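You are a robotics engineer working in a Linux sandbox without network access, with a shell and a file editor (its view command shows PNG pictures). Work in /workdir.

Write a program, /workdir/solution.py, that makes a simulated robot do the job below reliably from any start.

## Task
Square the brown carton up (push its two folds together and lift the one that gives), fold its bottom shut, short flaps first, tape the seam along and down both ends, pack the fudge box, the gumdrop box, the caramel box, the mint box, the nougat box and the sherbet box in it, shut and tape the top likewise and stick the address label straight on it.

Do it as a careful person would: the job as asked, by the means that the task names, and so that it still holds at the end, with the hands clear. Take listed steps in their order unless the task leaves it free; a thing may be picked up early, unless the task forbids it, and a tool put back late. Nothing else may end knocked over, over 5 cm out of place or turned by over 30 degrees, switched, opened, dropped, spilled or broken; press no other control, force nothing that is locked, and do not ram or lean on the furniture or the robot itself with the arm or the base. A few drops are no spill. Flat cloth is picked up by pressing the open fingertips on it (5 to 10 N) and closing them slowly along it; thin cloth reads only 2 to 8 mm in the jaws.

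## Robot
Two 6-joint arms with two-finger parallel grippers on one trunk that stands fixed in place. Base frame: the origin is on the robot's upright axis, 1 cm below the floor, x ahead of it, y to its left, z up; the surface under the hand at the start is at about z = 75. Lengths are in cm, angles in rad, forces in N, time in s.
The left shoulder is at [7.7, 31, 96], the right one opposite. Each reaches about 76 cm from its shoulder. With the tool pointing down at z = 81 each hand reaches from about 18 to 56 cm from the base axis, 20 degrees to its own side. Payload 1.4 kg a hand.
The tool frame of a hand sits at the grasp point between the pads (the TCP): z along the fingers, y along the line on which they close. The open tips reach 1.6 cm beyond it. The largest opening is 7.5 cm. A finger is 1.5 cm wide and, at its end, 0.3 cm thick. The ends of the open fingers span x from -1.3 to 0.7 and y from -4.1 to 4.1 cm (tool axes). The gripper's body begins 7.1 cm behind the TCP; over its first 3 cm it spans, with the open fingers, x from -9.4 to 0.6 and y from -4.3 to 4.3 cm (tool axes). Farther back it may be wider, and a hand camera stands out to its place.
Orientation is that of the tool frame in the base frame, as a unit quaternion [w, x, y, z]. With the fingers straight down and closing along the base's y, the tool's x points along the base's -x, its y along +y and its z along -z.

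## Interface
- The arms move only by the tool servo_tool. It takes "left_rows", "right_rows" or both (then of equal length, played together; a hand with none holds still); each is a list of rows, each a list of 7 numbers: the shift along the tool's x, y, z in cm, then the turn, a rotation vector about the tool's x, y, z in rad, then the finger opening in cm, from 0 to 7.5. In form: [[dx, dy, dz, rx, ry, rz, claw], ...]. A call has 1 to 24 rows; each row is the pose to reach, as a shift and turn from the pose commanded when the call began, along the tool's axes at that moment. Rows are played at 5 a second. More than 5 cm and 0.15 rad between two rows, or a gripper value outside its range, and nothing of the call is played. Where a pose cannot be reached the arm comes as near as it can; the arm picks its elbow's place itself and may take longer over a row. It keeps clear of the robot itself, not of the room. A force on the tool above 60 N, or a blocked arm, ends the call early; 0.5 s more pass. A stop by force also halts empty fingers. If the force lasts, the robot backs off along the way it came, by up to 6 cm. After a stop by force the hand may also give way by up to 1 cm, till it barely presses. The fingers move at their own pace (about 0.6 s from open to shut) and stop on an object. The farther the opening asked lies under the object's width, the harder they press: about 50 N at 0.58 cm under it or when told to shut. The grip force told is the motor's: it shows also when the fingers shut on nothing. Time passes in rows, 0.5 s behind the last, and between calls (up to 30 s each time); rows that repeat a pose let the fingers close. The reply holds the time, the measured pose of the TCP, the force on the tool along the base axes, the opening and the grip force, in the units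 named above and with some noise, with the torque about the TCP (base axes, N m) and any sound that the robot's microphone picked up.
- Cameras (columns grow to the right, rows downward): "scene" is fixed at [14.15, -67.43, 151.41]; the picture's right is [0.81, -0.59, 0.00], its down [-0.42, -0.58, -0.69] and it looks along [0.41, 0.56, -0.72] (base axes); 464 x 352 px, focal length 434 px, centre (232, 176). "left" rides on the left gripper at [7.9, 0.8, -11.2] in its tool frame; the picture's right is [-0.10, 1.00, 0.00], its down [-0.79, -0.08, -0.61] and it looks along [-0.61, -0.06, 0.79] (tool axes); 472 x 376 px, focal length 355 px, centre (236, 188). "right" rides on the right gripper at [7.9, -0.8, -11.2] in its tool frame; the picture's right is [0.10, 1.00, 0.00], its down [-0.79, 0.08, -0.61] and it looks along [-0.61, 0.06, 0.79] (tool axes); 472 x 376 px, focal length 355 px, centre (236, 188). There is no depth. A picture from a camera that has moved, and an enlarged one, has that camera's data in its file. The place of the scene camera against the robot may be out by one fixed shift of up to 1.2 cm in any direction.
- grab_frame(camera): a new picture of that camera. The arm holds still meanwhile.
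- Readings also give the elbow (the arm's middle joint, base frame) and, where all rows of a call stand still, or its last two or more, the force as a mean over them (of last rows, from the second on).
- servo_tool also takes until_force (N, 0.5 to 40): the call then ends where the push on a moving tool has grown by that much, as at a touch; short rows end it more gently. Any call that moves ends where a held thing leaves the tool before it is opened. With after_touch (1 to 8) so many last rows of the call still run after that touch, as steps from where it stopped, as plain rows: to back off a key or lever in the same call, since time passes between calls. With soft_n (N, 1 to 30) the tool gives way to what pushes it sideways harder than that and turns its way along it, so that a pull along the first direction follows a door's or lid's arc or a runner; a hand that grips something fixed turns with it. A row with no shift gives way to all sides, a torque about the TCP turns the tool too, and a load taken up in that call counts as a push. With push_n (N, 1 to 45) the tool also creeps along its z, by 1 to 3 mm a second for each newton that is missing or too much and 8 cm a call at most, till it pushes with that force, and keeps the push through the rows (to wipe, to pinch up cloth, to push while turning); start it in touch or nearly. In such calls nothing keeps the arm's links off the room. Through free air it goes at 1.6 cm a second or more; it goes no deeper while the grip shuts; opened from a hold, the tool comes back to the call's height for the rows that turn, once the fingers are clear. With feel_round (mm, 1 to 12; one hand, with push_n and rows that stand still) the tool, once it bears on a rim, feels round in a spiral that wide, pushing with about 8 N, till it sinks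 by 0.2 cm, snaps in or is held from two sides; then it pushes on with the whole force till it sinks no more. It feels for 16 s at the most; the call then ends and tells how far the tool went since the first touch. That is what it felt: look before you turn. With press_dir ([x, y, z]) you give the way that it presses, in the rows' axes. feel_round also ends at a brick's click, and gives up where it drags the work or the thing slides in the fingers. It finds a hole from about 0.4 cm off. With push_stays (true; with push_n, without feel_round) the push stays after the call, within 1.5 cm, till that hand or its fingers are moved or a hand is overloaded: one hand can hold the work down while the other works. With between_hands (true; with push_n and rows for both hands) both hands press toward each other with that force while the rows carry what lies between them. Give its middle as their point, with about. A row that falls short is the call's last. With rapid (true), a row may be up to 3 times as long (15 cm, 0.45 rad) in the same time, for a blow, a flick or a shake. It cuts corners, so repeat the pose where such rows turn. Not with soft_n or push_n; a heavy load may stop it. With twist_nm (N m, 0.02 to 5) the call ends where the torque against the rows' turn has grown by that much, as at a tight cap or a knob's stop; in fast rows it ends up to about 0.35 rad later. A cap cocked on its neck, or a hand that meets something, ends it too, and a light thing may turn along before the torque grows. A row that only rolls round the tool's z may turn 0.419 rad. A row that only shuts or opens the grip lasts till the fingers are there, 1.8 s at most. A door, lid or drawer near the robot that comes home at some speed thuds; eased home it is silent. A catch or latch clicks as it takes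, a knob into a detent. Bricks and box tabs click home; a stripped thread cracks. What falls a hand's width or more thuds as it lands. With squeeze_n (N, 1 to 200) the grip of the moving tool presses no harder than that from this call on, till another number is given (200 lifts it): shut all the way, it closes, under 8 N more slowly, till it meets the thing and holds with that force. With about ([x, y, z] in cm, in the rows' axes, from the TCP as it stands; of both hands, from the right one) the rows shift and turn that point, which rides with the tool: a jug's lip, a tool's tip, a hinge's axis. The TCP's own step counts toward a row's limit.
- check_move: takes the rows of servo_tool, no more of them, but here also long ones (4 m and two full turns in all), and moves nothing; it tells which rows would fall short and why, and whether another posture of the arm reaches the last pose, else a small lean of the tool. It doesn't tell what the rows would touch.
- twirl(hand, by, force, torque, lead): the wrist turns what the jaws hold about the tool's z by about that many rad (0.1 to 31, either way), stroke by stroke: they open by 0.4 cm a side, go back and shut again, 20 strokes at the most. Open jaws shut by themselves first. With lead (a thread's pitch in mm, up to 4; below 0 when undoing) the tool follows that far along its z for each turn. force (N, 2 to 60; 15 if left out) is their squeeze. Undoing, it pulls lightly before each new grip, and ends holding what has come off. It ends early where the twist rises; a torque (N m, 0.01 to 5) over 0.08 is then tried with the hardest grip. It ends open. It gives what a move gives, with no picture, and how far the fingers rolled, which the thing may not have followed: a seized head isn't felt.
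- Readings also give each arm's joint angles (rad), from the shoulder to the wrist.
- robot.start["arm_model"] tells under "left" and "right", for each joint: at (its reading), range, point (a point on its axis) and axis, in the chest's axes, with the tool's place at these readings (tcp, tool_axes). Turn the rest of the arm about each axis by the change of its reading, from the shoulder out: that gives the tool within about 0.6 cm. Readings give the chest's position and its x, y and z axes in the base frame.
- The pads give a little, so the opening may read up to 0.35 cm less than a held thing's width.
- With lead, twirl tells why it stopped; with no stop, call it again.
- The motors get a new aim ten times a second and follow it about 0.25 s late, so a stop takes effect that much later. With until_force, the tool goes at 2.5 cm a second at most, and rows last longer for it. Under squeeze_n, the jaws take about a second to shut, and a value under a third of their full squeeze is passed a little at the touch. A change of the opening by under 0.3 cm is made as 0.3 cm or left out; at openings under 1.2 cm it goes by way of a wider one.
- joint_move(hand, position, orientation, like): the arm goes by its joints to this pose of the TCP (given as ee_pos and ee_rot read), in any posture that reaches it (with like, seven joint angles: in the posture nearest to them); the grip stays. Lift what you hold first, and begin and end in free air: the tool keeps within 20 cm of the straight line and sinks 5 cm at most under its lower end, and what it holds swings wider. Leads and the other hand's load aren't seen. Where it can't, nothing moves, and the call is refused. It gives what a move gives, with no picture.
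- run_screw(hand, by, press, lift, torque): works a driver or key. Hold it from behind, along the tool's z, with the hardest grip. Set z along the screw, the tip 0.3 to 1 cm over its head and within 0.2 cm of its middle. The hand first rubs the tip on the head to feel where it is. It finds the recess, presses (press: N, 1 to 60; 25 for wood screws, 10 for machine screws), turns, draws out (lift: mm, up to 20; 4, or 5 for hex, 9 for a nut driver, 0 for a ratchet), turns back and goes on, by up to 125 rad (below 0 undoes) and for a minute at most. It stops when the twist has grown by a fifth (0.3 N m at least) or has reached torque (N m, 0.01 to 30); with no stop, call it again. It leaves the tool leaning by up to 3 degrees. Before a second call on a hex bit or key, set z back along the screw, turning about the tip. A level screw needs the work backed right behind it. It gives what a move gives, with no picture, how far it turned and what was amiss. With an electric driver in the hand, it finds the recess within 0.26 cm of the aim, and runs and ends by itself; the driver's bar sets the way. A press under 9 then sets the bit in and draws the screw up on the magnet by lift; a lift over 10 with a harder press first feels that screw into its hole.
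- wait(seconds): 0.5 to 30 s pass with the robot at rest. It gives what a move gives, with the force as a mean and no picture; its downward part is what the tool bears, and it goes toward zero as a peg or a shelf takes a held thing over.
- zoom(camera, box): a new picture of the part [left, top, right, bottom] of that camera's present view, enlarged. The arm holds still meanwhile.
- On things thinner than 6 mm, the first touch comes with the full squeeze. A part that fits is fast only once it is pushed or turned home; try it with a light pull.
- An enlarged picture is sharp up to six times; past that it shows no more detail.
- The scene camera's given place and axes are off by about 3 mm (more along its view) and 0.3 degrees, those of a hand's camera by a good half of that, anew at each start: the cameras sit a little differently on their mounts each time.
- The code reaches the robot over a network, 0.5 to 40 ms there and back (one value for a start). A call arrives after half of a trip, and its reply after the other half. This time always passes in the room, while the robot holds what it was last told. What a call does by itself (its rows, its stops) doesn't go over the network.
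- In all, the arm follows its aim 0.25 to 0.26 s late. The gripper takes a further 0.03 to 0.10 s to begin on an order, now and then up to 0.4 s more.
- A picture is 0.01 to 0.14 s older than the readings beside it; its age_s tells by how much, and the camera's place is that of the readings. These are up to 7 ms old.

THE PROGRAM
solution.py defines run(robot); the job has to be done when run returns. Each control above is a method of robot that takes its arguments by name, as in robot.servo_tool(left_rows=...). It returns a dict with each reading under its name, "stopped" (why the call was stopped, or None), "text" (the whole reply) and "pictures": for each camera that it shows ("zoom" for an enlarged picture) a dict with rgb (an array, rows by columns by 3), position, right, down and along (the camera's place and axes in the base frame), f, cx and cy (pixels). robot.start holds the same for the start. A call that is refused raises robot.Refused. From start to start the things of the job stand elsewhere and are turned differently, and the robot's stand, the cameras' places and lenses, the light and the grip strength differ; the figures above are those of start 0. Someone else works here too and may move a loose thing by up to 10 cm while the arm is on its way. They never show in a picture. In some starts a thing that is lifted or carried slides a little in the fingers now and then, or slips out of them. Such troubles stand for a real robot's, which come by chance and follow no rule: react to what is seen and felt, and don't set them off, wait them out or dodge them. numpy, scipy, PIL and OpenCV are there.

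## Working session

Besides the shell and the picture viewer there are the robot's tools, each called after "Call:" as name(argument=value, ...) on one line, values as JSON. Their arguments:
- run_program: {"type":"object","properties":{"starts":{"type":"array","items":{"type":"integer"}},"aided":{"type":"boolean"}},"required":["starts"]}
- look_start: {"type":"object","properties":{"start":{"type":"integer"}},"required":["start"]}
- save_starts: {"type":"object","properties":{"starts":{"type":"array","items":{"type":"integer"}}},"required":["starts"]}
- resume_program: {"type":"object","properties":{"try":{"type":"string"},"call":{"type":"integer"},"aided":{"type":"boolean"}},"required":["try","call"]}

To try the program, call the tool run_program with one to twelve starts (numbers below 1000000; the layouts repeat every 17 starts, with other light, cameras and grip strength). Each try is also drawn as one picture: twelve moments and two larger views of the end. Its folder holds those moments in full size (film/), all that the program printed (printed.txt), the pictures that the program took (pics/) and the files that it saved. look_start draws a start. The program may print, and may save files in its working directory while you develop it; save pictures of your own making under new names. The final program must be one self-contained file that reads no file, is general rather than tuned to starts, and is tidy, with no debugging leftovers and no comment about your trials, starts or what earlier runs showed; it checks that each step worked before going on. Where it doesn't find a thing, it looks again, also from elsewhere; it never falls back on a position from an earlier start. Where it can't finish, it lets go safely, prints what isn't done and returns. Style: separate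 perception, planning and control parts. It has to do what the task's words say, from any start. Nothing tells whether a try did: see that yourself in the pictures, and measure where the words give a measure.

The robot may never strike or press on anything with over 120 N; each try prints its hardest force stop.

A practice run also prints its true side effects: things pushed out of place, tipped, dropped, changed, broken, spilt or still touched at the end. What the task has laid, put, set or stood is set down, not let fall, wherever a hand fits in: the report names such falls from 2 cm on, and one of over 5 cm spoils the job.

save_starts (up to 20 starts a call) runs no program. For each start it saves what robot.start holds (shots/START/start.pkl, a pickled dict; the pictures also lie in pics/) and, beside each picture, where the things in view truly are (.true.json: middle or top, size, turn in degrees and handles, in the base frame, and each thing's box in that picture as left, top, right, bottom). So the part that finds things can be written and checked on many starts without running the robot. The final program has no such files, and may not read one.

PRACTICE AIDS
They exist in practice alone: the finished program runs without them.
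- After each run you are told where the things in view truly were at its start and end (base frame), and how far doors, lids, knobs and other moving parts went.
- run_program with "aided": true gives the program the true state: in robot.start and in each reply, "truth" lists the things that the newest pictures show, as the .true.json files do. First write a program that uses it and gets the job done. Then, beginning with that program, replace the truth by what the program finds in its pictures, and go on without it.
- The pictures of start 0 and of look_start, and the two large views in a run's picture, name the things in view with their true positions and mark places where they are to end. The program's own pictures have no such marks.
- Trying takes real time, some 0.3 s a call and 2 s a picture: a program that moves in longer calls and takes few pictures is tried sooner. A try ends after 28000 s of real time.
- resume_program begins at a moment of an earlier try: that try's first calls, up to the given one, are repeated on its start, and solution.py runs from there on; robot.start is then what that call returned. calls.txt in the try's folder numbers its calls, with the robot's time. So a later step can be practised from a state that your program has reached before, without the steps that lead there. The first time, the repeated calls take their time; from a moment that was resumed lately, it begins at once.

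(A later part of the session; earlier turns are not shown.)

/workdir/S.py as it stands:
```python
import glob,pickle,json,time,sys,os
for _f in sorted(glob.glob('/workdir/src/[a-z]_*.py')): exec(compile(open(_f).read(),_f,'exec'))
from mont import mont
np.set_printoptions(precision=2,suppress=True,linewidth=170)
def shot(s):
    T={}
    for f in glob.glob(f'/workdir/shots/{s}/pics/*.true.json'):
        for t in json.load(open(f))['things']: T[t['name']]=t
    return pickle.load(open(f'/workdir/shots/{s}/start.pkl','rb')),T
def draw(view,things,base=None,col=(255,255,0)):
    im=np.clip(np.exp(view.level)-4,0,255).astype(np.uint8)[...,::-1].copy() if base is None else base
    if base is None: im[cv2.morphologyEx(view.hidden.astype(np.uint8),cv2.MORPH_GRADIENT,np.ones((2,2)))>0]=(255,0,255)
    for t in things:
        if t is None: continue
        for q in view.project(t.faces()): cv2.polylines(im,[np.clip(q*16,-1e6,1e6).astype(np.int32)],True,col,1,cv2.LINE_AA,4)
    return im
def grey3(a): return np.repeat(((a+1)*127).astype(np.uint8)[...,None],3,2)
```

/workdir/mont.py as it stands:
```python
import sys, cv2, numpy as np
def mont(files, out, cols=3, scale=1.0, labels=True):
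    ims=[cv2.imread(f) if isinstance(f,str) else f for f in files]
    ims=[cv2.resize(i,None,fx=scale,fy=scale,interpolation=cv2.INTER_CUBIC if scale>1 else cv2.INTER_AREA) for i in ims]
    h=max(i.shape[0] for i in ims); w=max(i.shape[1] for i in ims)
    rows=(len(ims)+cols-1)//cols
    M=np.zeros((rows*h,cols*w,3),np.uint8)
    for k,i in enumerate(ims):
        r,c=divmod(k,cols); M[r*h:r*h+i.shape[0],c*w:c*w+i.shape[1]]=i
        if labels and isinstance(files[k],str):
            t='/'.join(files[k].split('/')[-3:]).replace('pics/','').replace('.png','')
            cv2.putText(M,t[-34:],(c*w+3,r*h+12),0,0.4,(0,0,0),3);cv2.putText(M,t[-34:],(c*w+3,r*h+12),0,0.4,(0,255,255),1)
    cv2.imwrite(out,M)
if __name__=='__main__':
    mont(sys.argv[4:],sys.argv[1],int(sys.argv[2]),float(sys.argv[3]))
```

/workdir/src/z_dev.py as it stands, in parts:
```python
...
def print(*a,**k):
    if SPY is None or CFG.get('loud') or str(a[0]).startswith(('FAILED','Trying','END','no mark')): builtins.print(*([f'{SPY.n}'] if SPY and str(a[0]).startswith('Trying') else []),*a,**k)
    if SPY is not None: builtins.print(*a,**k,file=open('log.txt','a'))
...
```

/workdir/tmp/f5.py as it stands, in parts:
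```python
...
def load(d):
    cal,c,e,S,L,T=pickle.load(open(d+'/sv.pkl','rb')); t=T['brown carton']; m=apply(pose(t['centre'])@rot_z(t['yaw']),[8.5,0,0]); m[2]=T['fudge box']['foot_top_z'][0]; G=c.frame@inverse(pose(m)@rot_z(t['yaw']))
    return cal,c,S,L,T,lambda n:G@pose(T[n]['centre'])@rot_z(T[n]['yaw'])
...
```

Call:
run_program(starts=[0,14,16,1], aided=true)

```text
start 0: the program ran to its end; ended at 231 s after 137 calls; force stops 0; side effects: none; picture: runs/092_start0/film.png
truly, at the start (base frame, cm): brown carton middle [47.1, -13.5, 75.1], turned -98.0 degrees; fudge box middle [38.7, 12.8, 76.7], turned -3.0 degrees; brown carton inside top [42.6, -12.9, 83.8], turned -98.0 degrees; gumdrop box middle [43.8, 29.8, 76.4], turned -14.0 degrees; caramel box middle [67.9, 15.6, 76.6], turned -75.0 degrees; mint box middle [53.1, 19.8, 76.1], turned 42.0 degrees; nougat box middle [74.0, -3.4, 76.4], turned -162.0 degrees; sherbet box middle [66.1, 30.1, 76.5], turned 49.0 degrees; address label middle [63.0, -40.9, 82.5], turned -94.0 degrees; brown carton left bottom flap middle [38.6, -8.8, 75.8], turned to 0.0 degrees (shut 90.0, open 0.0); brown carton front bottom flap middle [37.8, -12.2, 75.1], turned to 0.0 degrees (shut 90.0, open 0.0); brown carton left wall middle [47.5, -10.0, 75.8], turned to 2.0 degrees (shut 90.0, open 0.0); brown carton back bottom flap middle [35.5, -29.1, 76.1], turned to 0.0 degrees (shut 90.0, open 0.0); brown carton right bottom flap middle [35.4, -32.6, 75.4], turned to -0.0 degrees (shut 90.0, open 0.0); brown carton back wall middle [44.8, -30.3, 76.1], turned to 178.0 degrees (shut 90.0, open 0.0); brown carton left top flap middle [56.4, -11.2, 75.8], turned to 0.0 degrees (shut 90.0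, open 0.0)
truly, at the end (base frame, cm): fudge box middle [38.7, 12.8, 76.7], turned -3.0 degrees; brown carton inside top [42.6, -12.9, 83.8], turned -98.0 degrees; gumdrop box middle [43.8, 29.8, 76.4], turned -14.0 degrees; caramel box middle [67.9, 15.7, 76.6], turned -75.0 degrees; mint box middle [53.1, 19.8, 76.1], turned 42.0 degrees; nougat box middle [73.9, -3.3, 76.4], turned -162.0 degrees; address label middle [63.0, -40.9, 82.5], turned -94.0 degrees; brown carton left top flap middle [56.4, -11.2, 75.8], turned to 0.0 degrees (shut 90.0, open 0.0); brown carton front top flap middle [56.4, -14.7, 75.1], turned to 0.0 degrees (shut 90.0, open 0.0); brown carton left wall middle [47.5, -10.0, 75.8], turned to 2.0 degrees (shut 90.0, open 0.0); leaflet middle [89.9, -5.7, 88.2], turned -94.0 degrees; brown carton left bottom flap middle [38.6, -8.8, 75.8], turned to 0.0 degrees (shut 90.0, open 0.0); brown carton front bottom flap middle [37.8, -12.2, 75.1], turned to 0.0 degrees (shut 90.0, open 0.0); brown carton back top flap middle [54.1, -31.6, 76.1], turned to 0.0 degrees (shut 90.0, open 0.0); brown carton back wall middle [44.8, -30.3, 76.1], turned to 178.0 degrees (shut 90.0, open 0.0); brown carton right top flap middle [53.2, -35.0, 75.4], turned to -0.0 degrees (shut 90.0, open 0.0)
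truly, parts that move: brown carton left bottom flap turns from 90 (shut) to 0 (open) degrees: 0 at the start, 0 to 0 on the way, 0 at the end; brown carton front bottom flap turns from 90 (shut) to 0 (open) degrees: 0 at the start, 0 to 0 on the way, 0 at the end; brown carton left wall turns from 90 (shut) to 0 (open) degrees: 2 at the start, 2 to 2 on the way, 2 at the end; brown carton back bottom flap turns from 90 (shut) to 0 (open) degrees: 0 at the start, 0 to 0 on the way, 0 at the end; brown carton right bottom flap turns from 90 (shut) to 0 (open) degrees: -0 at the start, -0 to -0 on the way, -0 at the end; brown carton back wall turns from 90 (shut) to 0 (open) degrees: 178 at the start, 178 to 178 on the way, 178 at the end; brown carton left top flap turns from 90 (shut) to 0 (open) degrees: 0 at the start, 0 to 0 on the way, 0 at the end; brown carton front top flap turns from 90 (shut) to 0 (open) degrees: 0 at the start, 0 to 0 on the way, 0 at the end
END  T(46.2,-21.2,-97) t90 c2  label [16.5 19.4  6.8] -86.5 [82.4, 82.5] gun (array([0., 0., 0.]), 0.0)

start 14: the program ran to its end; ended at 211 s after 130 calls; force stops 0; side effects: none; picture: runs/092_start14/film.png
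truly, at the start (base frame, cm): fudge box middle [53.2, 22.4, 76.0], turned -127.0 degrees; brown carton inside top [44.4, -3.1, 83.3], turned -87.0 degrees; gumdrop box middle [42.6, 36.7, 75.8], turned -137.0 degrees; caramel box middle [61.4, 36.7, 76.0], turned -79.0 degrees; mint box middle [39.3, 25.2, 75.5], turned -94.0 degrees; nougat box middle [67.9, 14.8, 75.8], turned -3.0 degrees; sherbet box middle [72.3, 2.1, 75.9], turned -174.0 degrees; address label middle [68.4, -37.6, 82.0], turned -87.0 degrees; brown carton front bottom flap middle [39.4, -3.3, 74.6], turned to 0.0 degrees (shut 90.0, open 0.0); brown carton left bottom flap middle [39.7, 0.2, 75.3], turned to 0.0 degrees (shut 90.0, open 0.0); brown carton back bottom flap middle [40.2, -20.3, 75.6], turned to 0.0 degrees (shut 90.0, open 0.0); brown carton right bottom flap middle [40.8, -23.8, 74.9], turned to -0.0 degrees (shut 90.0, open 0.0); brown carton left wall middle [48.7, 0.6, 75.3], turned to 2.0 degrees (shut 90.0, open 0.0); brown carton back wall middle [49.6, -19.9, 75.6], turned to 178.0 degrees (shut 90.0, open 0.0); brown carton right wall middle [49.7, -23.4, 74.9], turned to 2.0 degrees (shut 90.0, open 0.0); brown carton left top flap middle [57.6, 1.0, 75.3], turned to 0.0 degrees (shut 90.0, open 0.0)
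truly, at the end (base frame, cm): brown carton middle [41.2, -5.6, 74.6], turned -62.0 degrees; fudge box middle [53.2, 22.4, 76.0], turned -127.0 degrees; brown carton inside top [37.3, -7.7, 83.3], turned -62.0 degrees; gumdrop box middle [42.6, 36.7, 75.8], turned -137.0 degrees; caramel box middle [61.4, 36.7, 76.0], turned -79.0 degrees; mint box middle [39.3, 25.2, 75.5], turned -94.0 degrees; nougat box middle [67.9, 14.8, 75.8], turned -3.0 degrees; sherbet box middle [54.9, 2.7, 75.9], turned -154.0 degrees; address label middle [68.4, -37.6, 82.0], turned -87.0 degrees; brown carton left top flap middle [47.5, 1.7, 75.3], turned to 0.0 degrees (shut 90.0, open 0.0); brown carton front top flap middle [49.5, -1.2, 74.6], turned to 0.0 degrees (shut 90.0, open 0.0); brown carton left wall middle [39.6, -2.5, 75.3], turned to 2.0 degrees (shut 90.0, open 0.0); brown carton back top flap middle [57.5, -16.2, 75.6], turned to 0.0 degrees (shut 90.0, open 0.0); brown carton left bottom flap middle [31.6, -6.7, 75.3], turned to 0.0 degrees (shut 90.0, open 0.0); brown carton front bottom flap middle [32.9, -9.9, 74.6], turned to 0.0 degrees (shut 90.0, open 0.0); brown carton right top flap middle [58.7, -19.5, 74.9], turned to -0.0 degrees (shut 90.0, open 0.0)
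truly, parts that move: brown carton front bottom flap turns from 90 (shut) to 0 (open) degrees: 0 at the start, 0 to 0 on the way, 0 at the end; brown carton left bottom flap turns from 90 (shut) to 0 (open) degrees: 0 at the start, 0 to 0 on the way, 0 at the end; brown carton back bottom flap turns from 90 (shut) to 0 (open) degrees: 0 at the start, 0 to 0 on the way, 0 at the end; brown carton right bottom flap turns from 90 (shut) to 0 (open) degrees: -0 at the start, -0 to -0 on the way, -0 at the end; brown carton left wall turns from 90 (shut) to 0 (open) degrees: 2 at the start, 2 to 2 on the way, 2 at the end; brown carton back wall turns from 90 (shut) to 0 (open) degrees: 178 at the start, 178 to 178 on the way, 178 at the end; brown carton right wall turns from 90 (shut) to 0 (open) degrees: 2 at the start, 2 to 2 on the way, 2 at the end; brown carton left top flap turns from 90 (shut) to 0 (open) degrees: 0 at the start, 0 to 0 on the way, 0 at the end
END  T(45.9,-12.5,-62) t89 c2  label [32.5  9.   6.9] 65.0 [81.9, 82.0] gun (array([0., 0., 0.]), 0.0)

start 16: the program ran to its end; ended at 225 s after 132 calls; force stops 0; side effects: none; picture: runs/092_start16/film.png
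truly, at the start (base frame, cm): brown carton middle [40.2, -1.2, 73.9], turned -80.0 degrees; fudge box middle [34.8, 20.0, 75.5], turned -2.0 degrees; brown carton inside top [35.8, -1.9, 82.6], turned -80.0 degrees; gumdrop box middle [50.8, 34.1, 75.2], turned -110.0 degrees; caramel box middle [60.0, 11.3, 75.4], turned -106.0 degrees; mint box middle [45.3, 17.8, 74.9], turned -117.0 degrees; nougat box middle [57.4, 23.6, 75.2], turned -157.0 degrees; sherbet box middle [64.0, -6.2, 75.3], turned 159.0 degrees; address label middle [65.3, -45.4, 81.3], turned -66.0 degrees; brown carton back bottom flap middle [33.9, -19.5, 74.9], turned to 0.0 degrees (shut 90.0, open 0.0); brown carton front bottom flap middle [31.0, -2.8, 73.9], turned to 0.0 degrees (shut 90.0, open 0.0); brown carton left bottom flap middle [30.8, 0.8, 74.6], turned to 0.0 degrees (shut 90.0, open 0.0); brown carton back wall middle [43.1, -17.9, 74.9], turned to 178.0 degrees (shut 90.0, open 0.0); brown carton left wall middle [39.6, 2.3, 74.6], turned to 2.0 degrees (shut 90.0, open 0.0); brown carton back top flap middle [52.4, -16.3, 74.9], turned to 0.0 degrees (shut 90.0, open 0.0); brown carton front top flap middle [49.5, 0.4, 73.9], turned to 0.0 degrees (shut 90.0, open 0.0)
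truly, at the end (base frame, cm): brown carton middle [40.2, -1.2, 73.9], turned -80.0 degrees; fudge box middle [34.8, 20.0, 75.5], turned -2.0 degrees; brown carton inside top [35.8, -1.9, 82.6], turned -80.0 degrees; gumdrop box middle [50.8, 34.1, 75.2], turned -110.0 degrees; caramel box middle [56.9, 14.6, 75.4], turned -107.0 degrees; mint box middle [45.3, 17.8, 74.9], turned -117.0 degrees; nougat box middle [57.4, 23.6, 75.2], turned -157.0 degrees; sherbet box middle [63.7, -5.7, 75.3], turned 161.0 degrees; address label middle [65.3, -45.4, 81.3], turned -66.0 degrees; brown carton front top flap middle [49.5, 0.4, 73.9], turned to 0.0 degrees (shut 90.0, open 0.0); brown carton left top flap middle [48.5, 3.8, 74.6], turned to 0.0 degrees (shut 90.0, open 0.0); brown carton left wall middle [39.6, 2.3, 74.6], turned to 2.0 degrees (shut 90.0, open 0.0); brown carton back top flap middle [52.4, -16.3, 74.9], turned to 0.0 degrees (shut 90.0, open 0.0); brown carton back wall middle [43.1, -17.9, 74.9], turned to 178.0 degrees (shut 90.0, open 0.0); leaflet middle [83.9, 0.0, 87.0], turned -104.0 degrees; brown carton left bottom flap middle [30.8, 0.8, 74.6], turned to 0.0 degrees (shut 90.0, open 0.0)
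truly, parts that move: brown carton back bottom flap turns from 90 (shut) to 0 (open) degrees: 0 at the start, 0 to 0 on the way, 0 at the end; brown carton front bottom flap turns from 90 (shut) to 0 (open) degrees: 0 at the start, 0 to 0 on the way, 0 at the end; brown carton left bottom flap turns from 90 (shut) to 0 (open) degrees: 0 at the start, 0 to 0 on the way, 0 at the end; brown carton back wall turns from 90 (shut) to 0 (open) degrees: 178 at the start, 178 to 178 on the way, 178 at the end; brown carton left wall turns from 90 (shut) to 0 (open) degrees: 2 at the start, 2 to 2 on the way, 2 at the end; brown carton back top flap turns from 90 (shut) to 0 (open) degrees: 0 at the start, 0 to 0 on the way, 0 at the end; brown carton front top flap turns from 90 (shut) to 0 (open) degrees: 0 at the start, 0 to 0 on the way, 0 at the end; brown carton left top flap turns from 90 (shut) to 0 (open) degrees: 0 at the start, 0 to 0 on the way, 0 at the end
END  T(42.1,-9.5,-80) t89 c2  label [39.3 17.1  6.8] -76.0 [81.2, 81.3] gun (array([0., 0., 0.]), 0.0)

start 1: the program ran to its end; ended at 190 s after 126 calls; force stops 0; side effects: none; picture: runs/092_start1/film.png
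truly, at the start (base frame, cm): brown carton middle [46.5, -4.1, 74.3], turned -95.0 degrees; fudge box middle [42.2, 34.6, 75.9], turned 44.0 degrees; brown carton inside top [42.1, -3.7, 83.0], turned -95.0 degrees; gumdrop box middle [64.3, 24.8, 75.6], turned 28.0 degrees; caramel box middle [53.7, 21.0, 75.8], turned -161.0 degrees; mint box middle [40.2, 19.8, 75.3], turned 95.0 degrees; nougat box middle [65.6, -2.1, 75.6], turned 171.0 degrees; sherbet box middle [74.4, 9.6, 75.7], turned -69.0 degrees; address label middle [61.4, -41.0, 81.7], turned -95.0 degrees; brown carton left bottom flap middle [37.8, 0.2, 75.0], turned to 0.0 degrees (shut 90.0, open 0.0); brown carton front bottom flap middle [37.2, -3.3, 74.3], turned to 0.0 degrees (shut 90.0, open 0.0); brown carton left wall middle [46.8, -0.6, 75.0], turned to 2.0 degrees (shut 90.0, open 0.0); red tape gun middle [44.2, -52.7, 77.0], turned 5.0 degrees; brown carton left top flap middle [55.8, -1.4, 75.0], turned to 0.0 degrees (shut 90.0, open 0.0); brown carton right bottom flap middle [35.8, -23.7, 74.6], turned to -0.0 degrees (shut 90.0, open 0.0); brown carton back bottom flap middle [35.7, -20.2, 75.3], turned to 0.0 degrees (shut 90.0, open 0.0)
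truly, at the end (base frame, cm): brown carton middle [46.5, -4.2, 74.3], turned -95.0 degrees; fudge box middle [42.2, 34.6, 75.9], turned 44.0 degrees; brown carton inside top [42.0, -3.8, 83.0], turned -95.0 degrees; gumdrop box middle [64.3, 24.8, 75.6], turned 28.0 degrees; caramel box middle [53.7, 21.0, 75.8], turned -161.0 degrees; mint box middle [40.2, 19.8, 75.3], turned 95.0 degrees; nougat box middle [65.6, -2.1, 75.6], turned 171.0 degrees; sherbet box middle [51.9, 11.4, 75.7], turned -71.0 degrees; address label middle [61.4, -41.0, 81.7], turned -95.0 degrees; brown carton left wall middle [46.8, -0.7, 75.0], turned to 2.0 degrees (shut 90.0, open 0.0); brown carton left top flap middle [55.7, -1.5, 75.0], turned to 0.0 degrees (shut 90.0, open 0.0); brown carton left bottom flap middle [37.8, 0.1, 75.0], turned to 0.0 degrees (shut 90.0, open 0.0); brown carton front top flap middle [55.8, -5.0, 74.3], turned to 0.0 degrees (shut 90.0, open 0.0); brown carton front bottom flap middle [37.1, -3.4, 74.3], turned to 0.0 degrees (shut 90.0, open 0.0); brown carton back wall middle [45.0, -21.1, 75.3], turned to 178.0 degrees (shut 90.0, open 0.0); brown carton back top flap middle [54.4, -21.9, 75.3], turned to 0.0 degrees (shut 90.0, open 0.0)
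truly, parts that move: brown carton left bottom flap turns from 90 (shut) to 0 (open) degrees: 0 at the start, 0 to 0 on the way, 0 at the end; brown carton front bottom flap turns from 90 (shut) to 0 (open) degrees: 0 at the start, 0 to 0 on the way, 0 at the end; brown carton left wall turns from 90 (shut) to 0 (open) degrees: 2 at the start, 2 to 2 on the way, 2 at the end; brown carton left top flap turns from 90 (shut) to 0 (open) degrees: 0 at the start, 0 to 0 on the way, 0 at the end; brown carton right bottom flap turns from 90 (shut) to 0 (open) degrees: -0 at the start, -0 to -0 on the way, -0 at the end; brown carton back bottom flap turns from 90 (shut) to 0 (open) degrees: 0 at the start, 0 to 0 on the way, 0 at the end; brown carton right wall turns from 90 (shut) to 0 (open) degrees: 2 at the start, 2 to 2 on the way, 2 at the end; brown carton back wall turns from 90 (shut) to 0 (open) degrees: 178 at the start, 178 to 178 on the way, 178 at the end
END  T(46.1,-12.6,-95) t90 c2  label [26.9 17.9  6.8] 89.6 [81.6, 81.7] gun (array([0., 0., 0.]), 0.0)
```

```bash
cd /workdir && for s in 0 16 14; do echo == $s; sed -n '/^#0/,$p' runs/092_start$s/log.txt | cut -c1-150 | sed 's/tip-box(rad,tan,z)//' | head -19; done; python3 mont.py tmp/m.png 4 .75 $(ls runs/092_start0/dbg*.png | sed -n '2,5p') $(ls runs/092_start16/dbg*.png | sed -n '2,5p') $(ls runs/092_start14/dbg*.png | sed -n '2,5p')
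```

```text
== 0
#0 survey @61 23s
   68 nougat (74.5,-2.5,-73) [8.3 4.6 2.9] (array([ 0.3, -0.1,  0.1]), -1, [4.5, 8.1, 2.8])
   73 hover box [74.2 -2.5 76.6] -72 0  [-2.3  1.5  3.8] att [ 0.01 -0.85  0.53] F [-3.  0.  0.]
   75 first box [74.2 -2.5 76.6] -72 0  [-2.2  1.5  0.7] att [ 0.01 -0.85  0.53] F [-9.  0.  3.]
   77 3N box [74.2 -2.5 76.6] -72 0  [-2.4  1.5  0.3] att [ 0.01 -0.84  0.54] F [-2.  1.  4.]
   79 7N box [74.2 -2.5 76.6] -72 0  [-2.5  1.5 -0. ] att [ 0.   -0.84  0.54] F [-5.  0.  7.]
   81 0.3 box [74.2 -2.4 76.6] -72 0  [-6.2  0.7 -2.9] att [ 0.  -0.8  0.6] F [-4. -1.  9.]
   83 0.65 box [74.2 -2.4 76.6] -72 0  [-8.5  0.3 -2.8] att [ 0.   -0.81  0.58] F [5. 0. 4.]
   85 1 box [74.2 -2.4 76.6] -72 0  [-11.3  -0.4  -2.9] att [-0.   -0.81  0.59] F [6. 1. 4.]
   87 away box [74.2 -2.4 76.6] -72 0  [-10.1  -0.7   2.2] att [ 0.   -0.84  0.53] F [ 2. -0. -0.]
   93 nougat (73.4,-0.3,182) [3.9 2.4 7. ] (array([-0.8,  2. ,  2.1]), 74, [4.5, 8.1, 2.8])
   97 hover box [74.2 -2.4 76.6] -72 0  [-2.   0.9  7.9] att [0.01 0.85 0.52] F [-8. -0.  1.]
   99 first box [74.2 -2.4 76.6] -72 0  [-2.   1.   5.4] att [0.01 0.85 0.52] F [-4. -1.  2.]
   101 3N box [74.2 -2.4 76.6] -72 0  [-3.4  1.   1.5] att [0.  0.8 0.6] F [ 1. -0. -0.]
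   103 7N box [74.2 -2.4 76.6] -72 0  [-4.   1.   0.2] att [0.   0.78 0.63] F [-4.  0.  5.]
   105 0.3 box [74.2 -2.4 76.6] -72 0  [-7.5  1.3 -2.7] att [0.01 0.75 0.66] F [ 6. -0.  2.]
   107 0.65 box [74.2 -2.4 76.6] -72 0  [-10.4   2.   -2.7] att [0.   0.74 0.67] F [ 5. -1.  2.]
   109 1 box [74.2 -2.4 76.6] -72 0  [-13.4   2.8  -2.7] att [0.   0.73 0.68] F [5. 1. 1.]
   111 away box [74.2 -2.4 76.6] -72 0  [-10.3   3.    5.7] att [0.01 0.84 0.55] F [ 1. -0. -1.]
== 16
#0 survey @64 24s
   71 sherbet (64.6,-6.1,73) [7.3 4.8 3. ] (array([ 0.1, -0. , -0.1]), 4, [4.9, 7.4, 3.1])
   75 hover box [64.5 -6.  75.9] 69 0  [-0.6  2.1  3.3] att [ 0.   -0.81  0.59] F [-7. -0.  2.]
   77 first box [64.5 -6.  75.9] 69 0  [-0.5  2.1  0.7] att [-0.   -0.81  0.59] F [-4.  0.  1.]
   79 3N box [64.5 -6.  75.9] 69 0  [-0.4  2.1  0.6] att [ 0.   -0.81  0.59] F [-5. -0.  4.]
   81 7N box [64.5 -6.  75.9] 69 0  [-0.4  2.   0.4] att [-0.   -0.81  0.59] F [-2.  1.  8.]
   83 0.3 box [64.3 -5.8 75.9] 71 0  [-1.9  2.3  0.2] att [-0.01 -0.82  0.57] F [ 5. -1.  4.]
   85 0.65 box [64.3 -5.7 75.9] 71 0  [-6.2  3.2 -2.8] att [ 0.   -0.77  0.64] F [ 5. -1.  4.]
   87 1 box [64.3 -5.7 75.9] 71 0  [-9.1  3.9 -2.9] att [-0.   -0.76  0.64] F [ 4. -2.  4.]
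   89 away box [64.3 -5.7 75.9] 71 0  [-7.9  4.1  2. ] att [ 0.   -0.8   0.59] F [ 2. -1. -2.]
   92 sherbet (64.1,-5.7,72) [7.4 4.9 3. ] (array([-0.1,  0. , -0.1]), 1, [4.9, 7.4, 3.1])
   95 hover box [64.3 -5.7 75.9] 71 0  [-0.8  2.   3.3] att [0.01 0.81 0.59] F [-5. -1.  2.]
   97 first box [64.3 -5.7 75.9] 71 0  [-0.5  2.1  0.8] att [0.01 0.81 0.58] F [-3. -1.  2.]
   99 3N box [64.3 -5.7 75.9] 71 0  [-0.5  2.1  0.7] att [0.01 0.82 0.58] F [1. 0. 3.]
   101 7N box [64.3 -5.7 75.9] 71 0  [-0.6  2.1  0.5] att [0.01 0.81 0.58] F [-1. -0.  8.]
   103 0.3 box [64.1 -5.6 75.9] 73 0  [-2.2  2.4  0.2] att [0.01 0.83 0.56] F [ 5. -0.  6.]
   105 0.65 box [64.2 -5.6 75.9] 71 0  [-6.5  3.  -2.2] att [0.04 0.77 0.63] F [ 6. -1.  6.]
   107 1 box [64.2 -5.6 75.9] 71 0  [-9.3  4.1 -2.5] att [0.04 0.76 0.65] F [ 6. -0.  6.]
   109 away box [64.2 -5.6 75.9] 71 0  [-8.3  4.3  1.9] att [0.   0.81 0.59] F [ 2. -0. -1.]
== 14
#0 survey @60 23s
   67 sherbet (73.1,2.7,96) [6.8 4.5 2.8] (array([ 0. ,  0.2, -0.1]), 0, [4.5, 6.8, 2.8])
   72 hover box [73.1  2.5 76.2] -84 0  [-1.2  2.1  3.4] att [ 0.01 -0.84  0.54] F [-0.  0.  0.]
   74 first box [73.1  2.5 76.2] -84 0  [-1.1  2.1  0.4] att [ 0.01 -0.84  0.54] F [-5.  0.  1.]
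   76 3N box [73.2  2.4 76.2] -84 0  [-1.2  2.1  0.3] att [ 0.01 -0.85  0.53] F [-5. -0.  4.]
   78 7N box [73.2  2.4 76.1] -84 0  [-1.3  2.1  0.1] att [ 0.   -0.84  0.54] F [-4.  1.  9.]
   80 0.3 box [72.7  2.2 76.1] -84 0  [-1.6  1.7 -0. ] att [-0.   -0.85  0.52] F [5. 2. 6.]
   82 0.65 box [71.1  1.3 76.1] -84 0  [-1.7  1.2 -0.1] att [-0.   -0.85  0.53] F [7. 1. 5.]
   84 1 box [69.2  0.2 76.1] -83 0  [-1.8  1.  -0.3] att [ 0.   -0.85  0.53] F [3. 1. 7.]
   86 away box [69.2  0.2 76.2] -83 0  [-1.9  1.5  2. ] att [-0.   -0.84  0.53] F [ 5. -0. -2.]
   89 sherbet (69.3,0.5,95) [6.8 4.5 2.8] (array([ 0.1,  0.3, -0.1]), -2, [4.5, 6.8, 2.8])
   91 hover box [69.2  0.2 76.2] -83 0  [-1.2  1.7  3.3] att [0.01 0.8  0.59] F [-6. -0.  2.]
   93 first box [69.2  0.2 76.2] -83 0  [-1.1  1.7  0.2] att [0.01 0.8  0.6 ] F [-5. -0.  2.]
   95 3N box [69.2  0.2 76.2] -83 0  [-1.2  1.8  0. ] att [0.  0.8 0.6] F [-2.  0.  3.]
   97 7N box [69.2  0.2 76.1] -83 0  [-1.4  1.8 -0.1] att [0.01 0.8  0.6 ] F [-6. -0.  8.]
   99 0.3 box [67.6  0.9 76.1] -80 0  [-1.6  1.4 -0.3] att [0.   0.81 0.58] F [5. 1. 5.]
   101 0.65 box [65.5  1.5 76.1] -77 0  [-2.2  1.1 -0.4] att [-0.    0.81  0.59] F [ 3. -0.  6.]
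   103 1 box [63.2  1.9 76.1] -72 0  [-2.9  0.6 -0.5] att [-0.01  0.8   0.6 ] F [4. 1. 6.]
   105 away box [63.2  1.9 76.2] -72 0  [-2.8  0.9  1.9] att [-0.01  0.8   0.59] F [ 1.  1. -1.]
```

View /workdir/tmp/m.png

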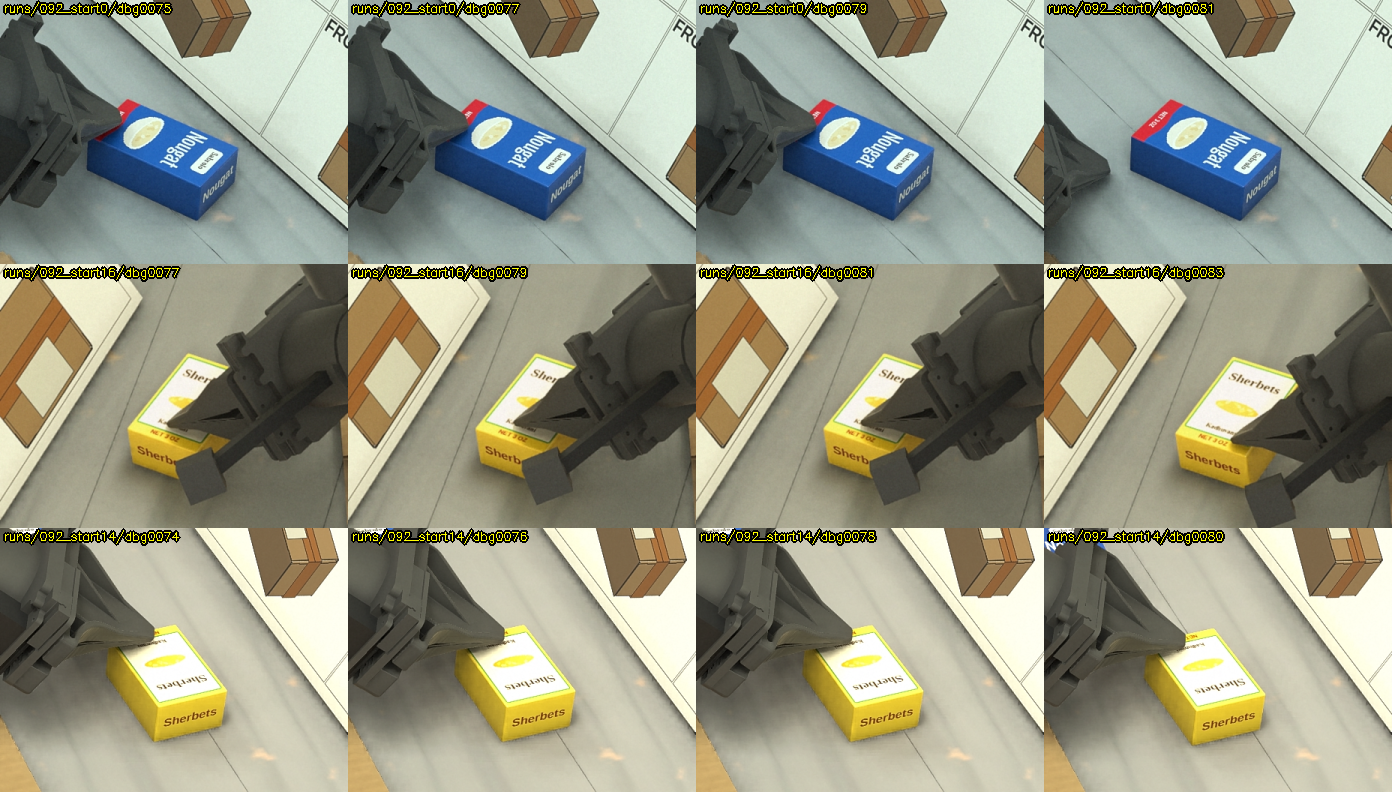

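```bash
cd /workdir; grep -n -B7 -A1 "something lies" runs/084_start12/log.txt | cut -c1-150 | sed -n 1,42p; echo; grep -n -B7 -A3 "not well" runs/084_start8/log.txt | cut -c1-150 | head -40
```

```text
48-   202 . take_box:5 | l tip -28.0 16.1 7.9 lag -0.8 -1.1 -3.7 F 1 1 1 g7.5
49-   204 . take_box:9 | l tip -28.7 15.8 0.9 lag -0.9 -1.7 -3.9 F 0 -0 4 g7.5
50-   [215] stopped in row 2 (left hand): the held thing left the tool; the commanded pose is now the measured one
51-   217 gripped 3.4 11.4
52-   218 . take_box:11 | l tip -28.6 15.7 7.5 lag -0.2 -0.7 -1.8 F 0 1 -4 g3.4
53-   220 . move_box:6 | l tip -50.2 16.5 3.8 lag -1.0 -1.3 -3.1 F -2 0 -0 g3.4
54-   223 . carrying_box:12 | l tip -28.6 16.8 4.8 lag -0.2 -1.8 -4.2 F -0 -1 -2 g3.4
55:Trying again: something lies where the sherbet box is to go
56-   224 . let_go:6 | l tip -28.5 17.5 6.8 lag -0.1 -0.7 -2.0 F 0 2 -3 g3.4
--
62-   240 . take_box:9 | l tip -28.0 19.1 1.2 lag -1.3 -2.7 -5.7 F -0 -2 4 g7.5
63-   [250] stopped in row 2 (left hand): the held thing left the tool; the commanded pose is now the measured one
64-   [251] stopped in row 2 (left hand): the held thing left the tool; the commanded pose is now the measured one
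65-   251 gripped 3.48 7.7
66-   252 . take_box:11 | l tip -27.8 19.0 9.2 lag -0.7 -1.0 -3.5 F -1 -1 -3 g3.5
67-   254 . move_box:6 | l tip -49.8 18.3 4.9 lag -1.4 -2.0 -4.2 F -0 -0 -1 g3.5
68-   257 . carrying_box:12 | l tip -28.0 20.3 6.9 lag -0.5 -2.3 -6.2 F -1 1 -1 g3.5
69:Trying again: something lies where the sherbet box is to go
70-   258 . let_go:6 | l tip -27.7 21.0 10.5 lag -0.3 -0.8 -3.5 F -0 -2 -4 g3.5
--
74-   268 sherbet (56.4,4.8,110) [6.3 4.1 2.6] (array([-0.2,  0.7, -0.2]), 1, [4.8, 7.2, 3.0])
75-   272 . take_box:5 | l tip -27.7 22.5 11.5 lag -1.1 -2.3 -7.4 F 1 1 2 g7.5
76-   274 . take_box:9 | l tip -28.0 21.9 1.1 lag -1.8 -3.8 -7.7 F -1 -1 3 g7.5
77-   286 gripped 3.48 7.8
78-   287 . take_box:11 | l tip -28.1 21.1 9.4 lag -0.7 -0.9 -3.7 F -0 -1 -3 g3.5
79-   289 . move_box:6 | l tip -49.9 17.7 4.8 lag -1.2 -2.0 -4.2 F 1 -1 -2 g3.5
80-   292 . carrying_box:12 | l tip -28.2 22.4 6.9 lag -0.6 -2.1 -6.2 F -1 -4 -2 g3.5
81:Trying again: something lies where the sherbet box is to go
82-   293 . let_go:6 | l tip -27.8 23.2 10.7 lag -0.4 -0.8 -3.8 F 0 -1 -3 g3.5

16-   108 . move_box:11 | l tip -58.8 -17.1 5.2 lag -0.3 -0.1 0.4 F -1 3 -2 g7.5
17-   116 fudge (23.6,3.5,42) [8.6 5.6 3.6] (array([-0.2, -0. , -0.1]), -2, [5.6, 8.6, 3.7])
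18-   119 . take_box:5 | l tip -26.6 -17.9 5.4 lag -0.2 -1.0 -0.9 F 1 -0 2 g7.5
19-   121 . take_box:9 | l tip -26.6 -18.0 4.1 lag -0.3 -1.8 -4.1 F -6 3 24 g7.5
20-   133 gripped 4.51 0.4
21-   134 . take_box:11 | l tip -26.8 -18.7 6.0 lag 0.0 -0.2 -0.0 F -1 0 -2 g4.5
22-   135 . take_box:13 | l tip -26.4 -17.8 4.1 lag -0.3 -1.1 -3.1 F -3 -1 16 g4.5
23:Trying again: the fudge box is not well in the hand
24-   136 . let_go:6 | l tip -26.5 -17.7 4.3 lag 0.1 -0.1 -0.3 F -1 -1 2 g4.5
25-   138 . draw_back:4 | l tip -28.7 -15.9 9.7 lag 0.1 -0.2 0.3 F 0 -2 -0 g7.5
26-   139 . let_go:6 | r tip 34.3 -32.8 28.3 lag -0.1 0.1 0.1 F -2 0 -2 g6.0
27-   141 . draw_back:4 | r tip 32.8 -32.6 33.8 lag -0.5 0.1 0.0 F -1 0 -2 g7.5
28-   149 fudge (23.4,2.4,45) [8.4 5.5 3.6] (array([-0.1,  0. , -0.1]), 1, [5.6, 8.6, 3.7])
29-   152 . take_box:5 | l tip -25.8 -17.9 5.3 lag 0.0 -1.1 -0.9 F 1 1 2 g7.5
30-   154 . take_box:9 | l tip -25.8 -17.9 4.0 lag 0.2 -2.0 -4.0 F -6 4 24 g7.5
31-   166 gripped 4.39 0.6
32-   167 . take_box:11 | l tip -25.8 -18.6 6.0 lag 0.0 -0.4 -0.0 F 0 -1 -2 g4.4
33-   168 . take_box:13 | l tip -25.4 -17.8 4.1 lag -0.3 -1.1 -3.2 F -3 -0 14 g4.4
34:Trying again: the fudge box is not well in the hand
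35-   169 . let_go:6 | l tip -25.4 -17.7 4.4 lag 0.0 -0.0 -0.3 F -0 1 0 g4.4
36-   171 . draw_back:4 | l tip -27.6 -16.2 9.8 lag 0.1 -0.0 0.1 F 0 0 -1 g7.4
37-   172 . let_go:6 | r tip 34.4 -32.4 27.9 lag -0.1 -0.1 0.0 F -1 -0 -2 g7.5
```

```bash
cd /workdir && export PYTHONPATH=$PYTHONPATH:. OMP_NUM_THREADS=1 OPENBLAS_NUM_THREADS=1 && sed -n '28,49p' runs/084_start12/log.txt | cut -c1-190; sed -n '170,203p' runs/084_start12/calls.txt | cut -c1-120 | head -40
```

```text
   [155] stopped in row 2 (left hand): the held thing left the tool; the commanded pose is now the measured one
   157 gripped 4.62 8.6
   158 . take_box:11 | l tip -46.1 10.5 5.4 lag -0.1 0.9 0.4 F -1 -0 -3 g4.6
   160 . move_box:6 | l tip -51.1 4.3 1.6 lag -0.5 -0.1 -0.8 F -0 -0 1 g4.6
   162 . move_box:11 | l tip -51.0 4.4 6.3 lag -0.5 -0.2 -0.5 F 0 2 -2 g7.5
   168 sherbet (51.7,4.9,90) [7.4 4.9 3.1] (array([-0. ,  0.2,  0. ]), 1, [4.8, 7.2, 3.0])
   170 . take_box:5 | l tip -28.0 15.7 6.5 lag -0.6 -0.7 -2.3 F 0 0 1 g7.5
   172 . take_box:9 | l tip -28.8 15.2 0.7 lag -0.5 -0.8 -2.4 F 0 -3 2 g7.5
   [179] heard: crack
   [179] stopped in row 2 (left hand): the held thing left the tool; the commanded pose is now the measured one
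   [183] stopped in row 2 (left hand): the held thing left the tool; the commanded pose is now the measured one
   184 gripped 3.81 1.8
   185 . take_box:11 | l tip -28.4 15.4 7.2 lag -0.2 -0.4 -1.5 F -1 -3 -2 g3.8
   186 . take_box:13 | l tip -28.0 16.3 4.4 lag -0.6 -1.3 -3.7 F 0 0 0 g3.8
Trying again: the sherbet box is not well in the hand
   187 . let_go:6 | l tip -27.8 16.8 5.8 lag -0.2 -0.5 -1.4 F -1 -2 -1 g3.8
   189 . draw_back:4 | l tip -29.4 16.4 13.1 lag -0.5 -0.1 -1.5 F 0 -0 -2 g6.8
   190 . let_go:6 | r tip 34.0 -37.4 30.6 lag -0.0 -0.1 0.2 F -1 -0 -2 g6.0
   192 . draw_back:4 | r tip 31.7 -36.4 35.8 lag -0.1 -0.2 0.2 F 0 2 -2 g7.5
   198 sherbet (51.7,4.9,91) [6.7 4.4 2.8] (array([-0. ,  0.2, -0.1]), 2, [4.8, 7.2, 3.0])
   202 . take_box:5 | l tip -28.0 16.1 7.9 lag -0.8 -1.1 -3.7 F 1 1 1 g7.5
   204 . take_box:9 | l tip -28.7 15.8 0.9 lag -0.9 -1.7 -3.9 F 0 -0 4 g7.5
170 279.1 s servo_tool
171 279.1 s grab_frame
172 280.6 s servo_tool
173 281.8 s servo_tool
174 282.7 s servo_tool
175 283.7 s servo_tool
176 284.8 s servo_tool
177 285.8 s servo_tool
178 286.9 s servo_tool
179 288.3 s servo_tool
180 289.5 s servo_tool
181 291.2 s servo_tool
182 292.2 s servo_tool
183 293.3 s servo_tool
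184 294.4 s servo_tool
185 296.4 s servo_tool
186 297.9 s servo_tool
187 298.8 s servo_tool
188 299.8 s servo_tool
189 301.1 s servo_tool
190 301.8 s servo_tool
191 302.7 s servo_tool
192 303.9 s servo_tool
193 306.4 s servo_tool
194 306.4 s grab_frame
195 306.4 s zoom
196 308.5 s servo_tool
197 308.5 s grab_frame
198 308.5 s zoom
199 311.2 s servo_tool
200 312.1 s servo_tool
201 315.5 s servo_tool
202 316.2 s servo_tool
203 316.2 s grab_frame
```

```bash
cd /workdir && export PYTHONPATH=$PYTHONPATH:. OMP_NUM_THREADS=1 OPENBLAS_NUM_THREADS=1 && ./show Thing Box distance_to Workplace find_box agreement | grep -v '^$'
```

```text
# c_things.py
class Thing:
    """Something on the table. While it is being looked for, its fields may be arrays of guesses."""
    x: float
    y: float
    table: float
    yaw: float
    scale: float = 1.
    frame = property(lambda self: shift(self.x, self.y, self.table) @ rot_z(self.yaw))
    place = property(lambda self: vec(self.x, self.y, self.table))
    def point(self, along, across, up):
        return self.place + (self.frame[..., :3, :3] @ vec(along, across, up)[..., None])[..., 0]
    def way(self, along, across, up):
        return self.point(along, across, up) - self.place
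    def moved_to(self, frame):
        return replace(self, x=frame[0, 3], y=frame[1, 3], yaw=bearing(frame[:3, 0]))
    def is_near(self, other, distance, angle):
        return norm(self.place - other.place) < distance and abs(self.yaw - other.yaw) < angle
    def patch(self, along, across, step=3.):
        """Points just over the table that cover a rectangle, given by its limits in this thing's frame."""
        spans = [np.linspace(*limits, int(np.ptp(limits) / step) + 2) for limits in (along, across)]
        return apply(self.frame, vec(*grid(*spans), 1.5))
# c_things.py
class Box(Thing):
    """A box of sweets, with x along its longer side on the table."""
    shape: tuple = (7.5, 5., 3.)
    size = property(lambda self: np.multiply.outer(self.scale, self.shape))
    middle = property(lambda self: self.frame @ shift(z=self.size[..., 2] / 2))
    def blocks(self):
        return [Block(self.middle, self.size / 2)]
    def faces(self):
        return self.blocks()[0].faces()
# c_things.py
def distance_to(things, points):
    return np.min([np.full(points.shape[:-1], 99.)]
                  + [block.distance(points) for thing in things for block in thing.blocks()], 0)
# c_things.py
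class Workplace:
    """Where everything was last seen. The table's edges have their x pointing off it."""
    carton: Carton = None
    gun: Gun = None
    label: Label = None
    board: Board = None
    boxes: dict = field(default_factory=dict)
    edges: list = field(default_factory=list)
    table = property(lambda self: self.carton.table)
    def things(self, *without):
        things = [self.carton, self.gun, self.label, self.board, *self.boxes.values()]
        return [thing for thing in things if thing and not any(thing is other for other in without)]
    def inside_edges(self, points):
        return np.min([(edge.place - points) @ edge.way(1, 0, 0) for edge in self.edges], 0)
# e_find.py
def find_box(name, expected, reach, views, others):
    """The named box within reach of where it is expected, but not on one of the other things."""
    shape, hue, _ = BOXES[name]
    guesses = around(expected, reach, 1, [0])
    free = np.all([block.distance(guesses.place + UP) > 1.2 for thing in others for block in thing.blocks()], 0)
    if not free.any():
        return None
    guesses = replace(guesses, x=guesses.x[free], y=guesses.y[free], yaw=expected.yaw)
    seed, contrast = best_contrast(guesses, views, [like_hue(view, hue) for view in views],
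                                   np.vstack([ring(1.3, 2), ring(2.6, 1.5)]), ring(6.5, 2, 16))
    if contrast < 0.1:
        return None
    best, best_score = None, 0
    for order in ((0, 1, 2), (0, 2, 1), (1, 2, 0)):
        box, score = fit_seed(replace(seed, scale=1., shape=tuple(shape[index] for index in order)),
                              dict(x=1.2, y=1.2, yaw=50, scale=0.05), views,
                              lambda view: like_box(view, name, seed.place))
        if score > 1.1 * best_score:
            best, best_score = box, score
    return best
# d_vision.py
def agreement(thing, sighting):
    """The share of the thing's visible outline that looks like it, and the share of it that is visible."""
    view, corners = sighting.view, thing.faces().reshape(-1, 3)
    pixels = np.clip(view.project(corners), -view.size, 2 * view.size)
    spots = np.stack(grid(*np.linspace(pixels.min(0), pixels.max(0), 40).T), -1)
    spots = spots[beyond_outline(apply(inverse(view.frame), thing.faces()), view.rays(spots)) < 0]
    likeness = view.sample(sighting.likeness, spots) * view.shows(spots)
    return (likeness > 0).sum() / max(1, (likeness != 0).sum()), (likeness != 0).sum() / max(1, len(spots))
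```

```bash
cd /workdir && export PYTHONPATH=$PYTHONPATH:. OMP_NUM_THREADS=1 OPENBLAS_NUM_THREADS=1 && cat tmp/lb.py; ./show fit_seed like_box like_hue fit_thing| grep -v '^$'; python - <<'EOF'
import json,glob
for n in range(17):
    T={}
    for f in glob.glob(f'/workdir/shots/{n}/pics/*.true.json')+glob.glob(f'/workdir/shots/{n}/*.true.json'):
        d=json.load(open(f))
        for t in (d if isinstance(d,list) else d.get('things',[])):
            if t['name'].endswith(' box'): T[t['name'][0]]=(t['size'],t.get('tilt'))
    print(n,[(k,v[0][2],v[1]) for k,v in T.items()])
EOF
```

```text
"""box look errors: lb.py glob"""
from S import *
import glob,sys
for p in sorted(sum((glob.glob(f'runs/{a}*/look*.pkl') for a in sys.argv[1:]),[])):
    d=restore(p)
    if d['name']!='look_at_box' or d['r'] is None: continue
    n=d['a'][0]; t=d['truth'].get(n+' box'); b=d['r']
    if t: print(p[5:8],p[-8:-4],n,'err',apply(inverse(b.middle)@d['G'],t['centre']).round(1),'yaw %.0f'%wrap(b.yaw-t['yaw']-90,180),b.place[:2].round(1),round(b.yaw),'%.2f'%(b.size[0]/t['size'][1]))
# e_find.py
def fit_seed(seed, spread, views, likeness):
    """Fit a roughly found thing; gives it and its score, or None if the pictures do not bear it out."""
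    sightings = [Sighting(view, likeness(view)) for view in best_views(seed, views)]
    if not sightings:
        return None, 0
    thing, score = search(seed, spread, sightings)
    thing = refine(thing, {name: 3 if name == 'yaw' else sigma / 3 for name, sigma in spread.items()}, sightings)
    if np.median([agreement(thing, sighting)[0] for sighting in sightings]) < 0.7:
        return None, 0
    return thing, score
# e_find.py
def like_box(view, name, place):
    """Likeness to the box's two colours or, less so, to its white; the print on it is filled in."""
    _, hue, band_hue = BOXES[name]
    table_light = np.percentile(view.sample(view.light, view.project(place + ring(7.5, 0, 24))), 60)
    white = ramp(view.light - table_light, 0.03, 0.13) * (norm(view.tint) < 0.25)
    likeness = np.maximum.reduce([like_hue(view, hue), like_hue(view, band_hue), 0.7 * white])
    size = int(0.5 * view.focal / norm(place_of(view.frame) - place)) * 2 + 1
    return 2 * cv2.morphologyEx(likeness, cv2.MORPH_CLOSE, cv2.getStructuringElement(cv2.MORPH_ELLIPSE, (size, size))) - 1
# e_find.py
def like_hue(view, hue, least=0.3, tolerance=22):
    """From 0 to 1. Before the carton an orange has to be deep, as its brown is a pale orange."""
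    off = np.abs(wrap(np.degrees(np.arctan2(view.tint[..., 1], view.tint[..., 0])) - hue))
    near_brown = view.may_be_carton & (like_tint(view, view.brown, 0.11, deepest=1.6) > 0)
    return ramp(off, tolerance + 7, tolerance - 7) * ramp(norm(view.tint), 0.4 * least, 1.6 * least) * ~near_brown
0 [('f', 3.4, 0), ('g', 2.8, 0), ('c', 3.2, 0), ('m', 2.2, 0), ('n', 2.8, 0), ('s', 3.0, 0)]
1 [('f', 3.5, 0), ('g', 2.9, 0), ('c', 3.3, 0), ('m', 2.3, 0), ('n', 2.9, 0), ('s', 3.1, 0)]
2 [('g', 2.7, 0), ('c', 3.1, 0), ('m', 2.1, 0), ('n', 2.7, 0), ('s', 2.9, 0)]
3 [('f', 3.3, 0), ('g', 2.7, 0), ('c', 3.1, 0), ('m', 2.1, 0), ('n', 2.7, 0), ('s', 2.9, 0)]
4 [('f', 3.5, 0), ('g', 2.9, 0), ('c', 3.3, 0), ('m', 2.3, 0), ('n', 2.9, 0), ('s', 3.1, 0)]
5 [('f', 3.6, 0), ('g', 3.0, 0), ('c', 3.4, 0), ('m', 2.4, 0), ('n', 3.0, 0), ('s', 3.2, 0)]
6 [('f', 3.1, 0), ('g', 2.6, 0), ('c', 3.0, 0), ('m', 2.0, 0), ('n', 2.6, 0), ('s', 2.8, 0)]
7 [('f', 3.5, 0), ('g', 2.9, 0), ('c', 3.3, 0), ('m', 2.3, 0), ('n', 2.9, 0), ('s', 3.1, 0)]
8 [('f', 3.7, 0), ('g', 3.0, 0), ('c', 3.5, 0), ('m', 2.4, 0), ('n', 3.0, 0), ('s', 3.2, 0)]
9 [('f', 3.6, 0), ('g', 2.9, 0), ('c', 3.4, 0), ('m', 2.3, 0), ('n', 2.9, 0), ('s', 3.1, 0)]
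10 [('f', 3.6, 0), ('g', 2.9, 0), ('c', 3.4, 0), ('m', 2.3, 0), ('n', 2.9, 0), ('s', 3.1, 0)]
11 [('f', 3.2, 0), ('g', 2.7, 0), ('c', 3.0, 0), ('m', 2.1, 0), ('n', 2.7, 0), ('s', 2.9, 0)]
12 [('f', 3.4, 0), ('g', 2.8, 0), ('c', 3.2, 0), ('m', 2.2, 0), ('n', 2.8, 0), ('s', 3.0, 0)]
13 [('f', 3.3, 0), ('g', 2.7, 0), ('c', 3.1, 0), ('m', 2.1, 0), ('n', 2.7, 0), ('s', 2.9, 0)]
14 [('f', 3.2, 0), ('g', 2.6, 0), ('c', 3.0, 0), ('m', 2.1, 0), ('n', 2.6, 0), ('s', 2.8, 0)]
15 [('f', 3.5, 0), ('g', 2.9, 0), ('c', 3.3, 0), ('m', 2.3, 0), ('n', 2.9, 0), ('s', 3.1, 0)]
16 [('f', 3.5, 0), ('g', 2.9, 0), ('c', 3.3, 0), ('m', 2.2, 0), ('n', 2.9, 0), ('s', 3.1, 0)]
```

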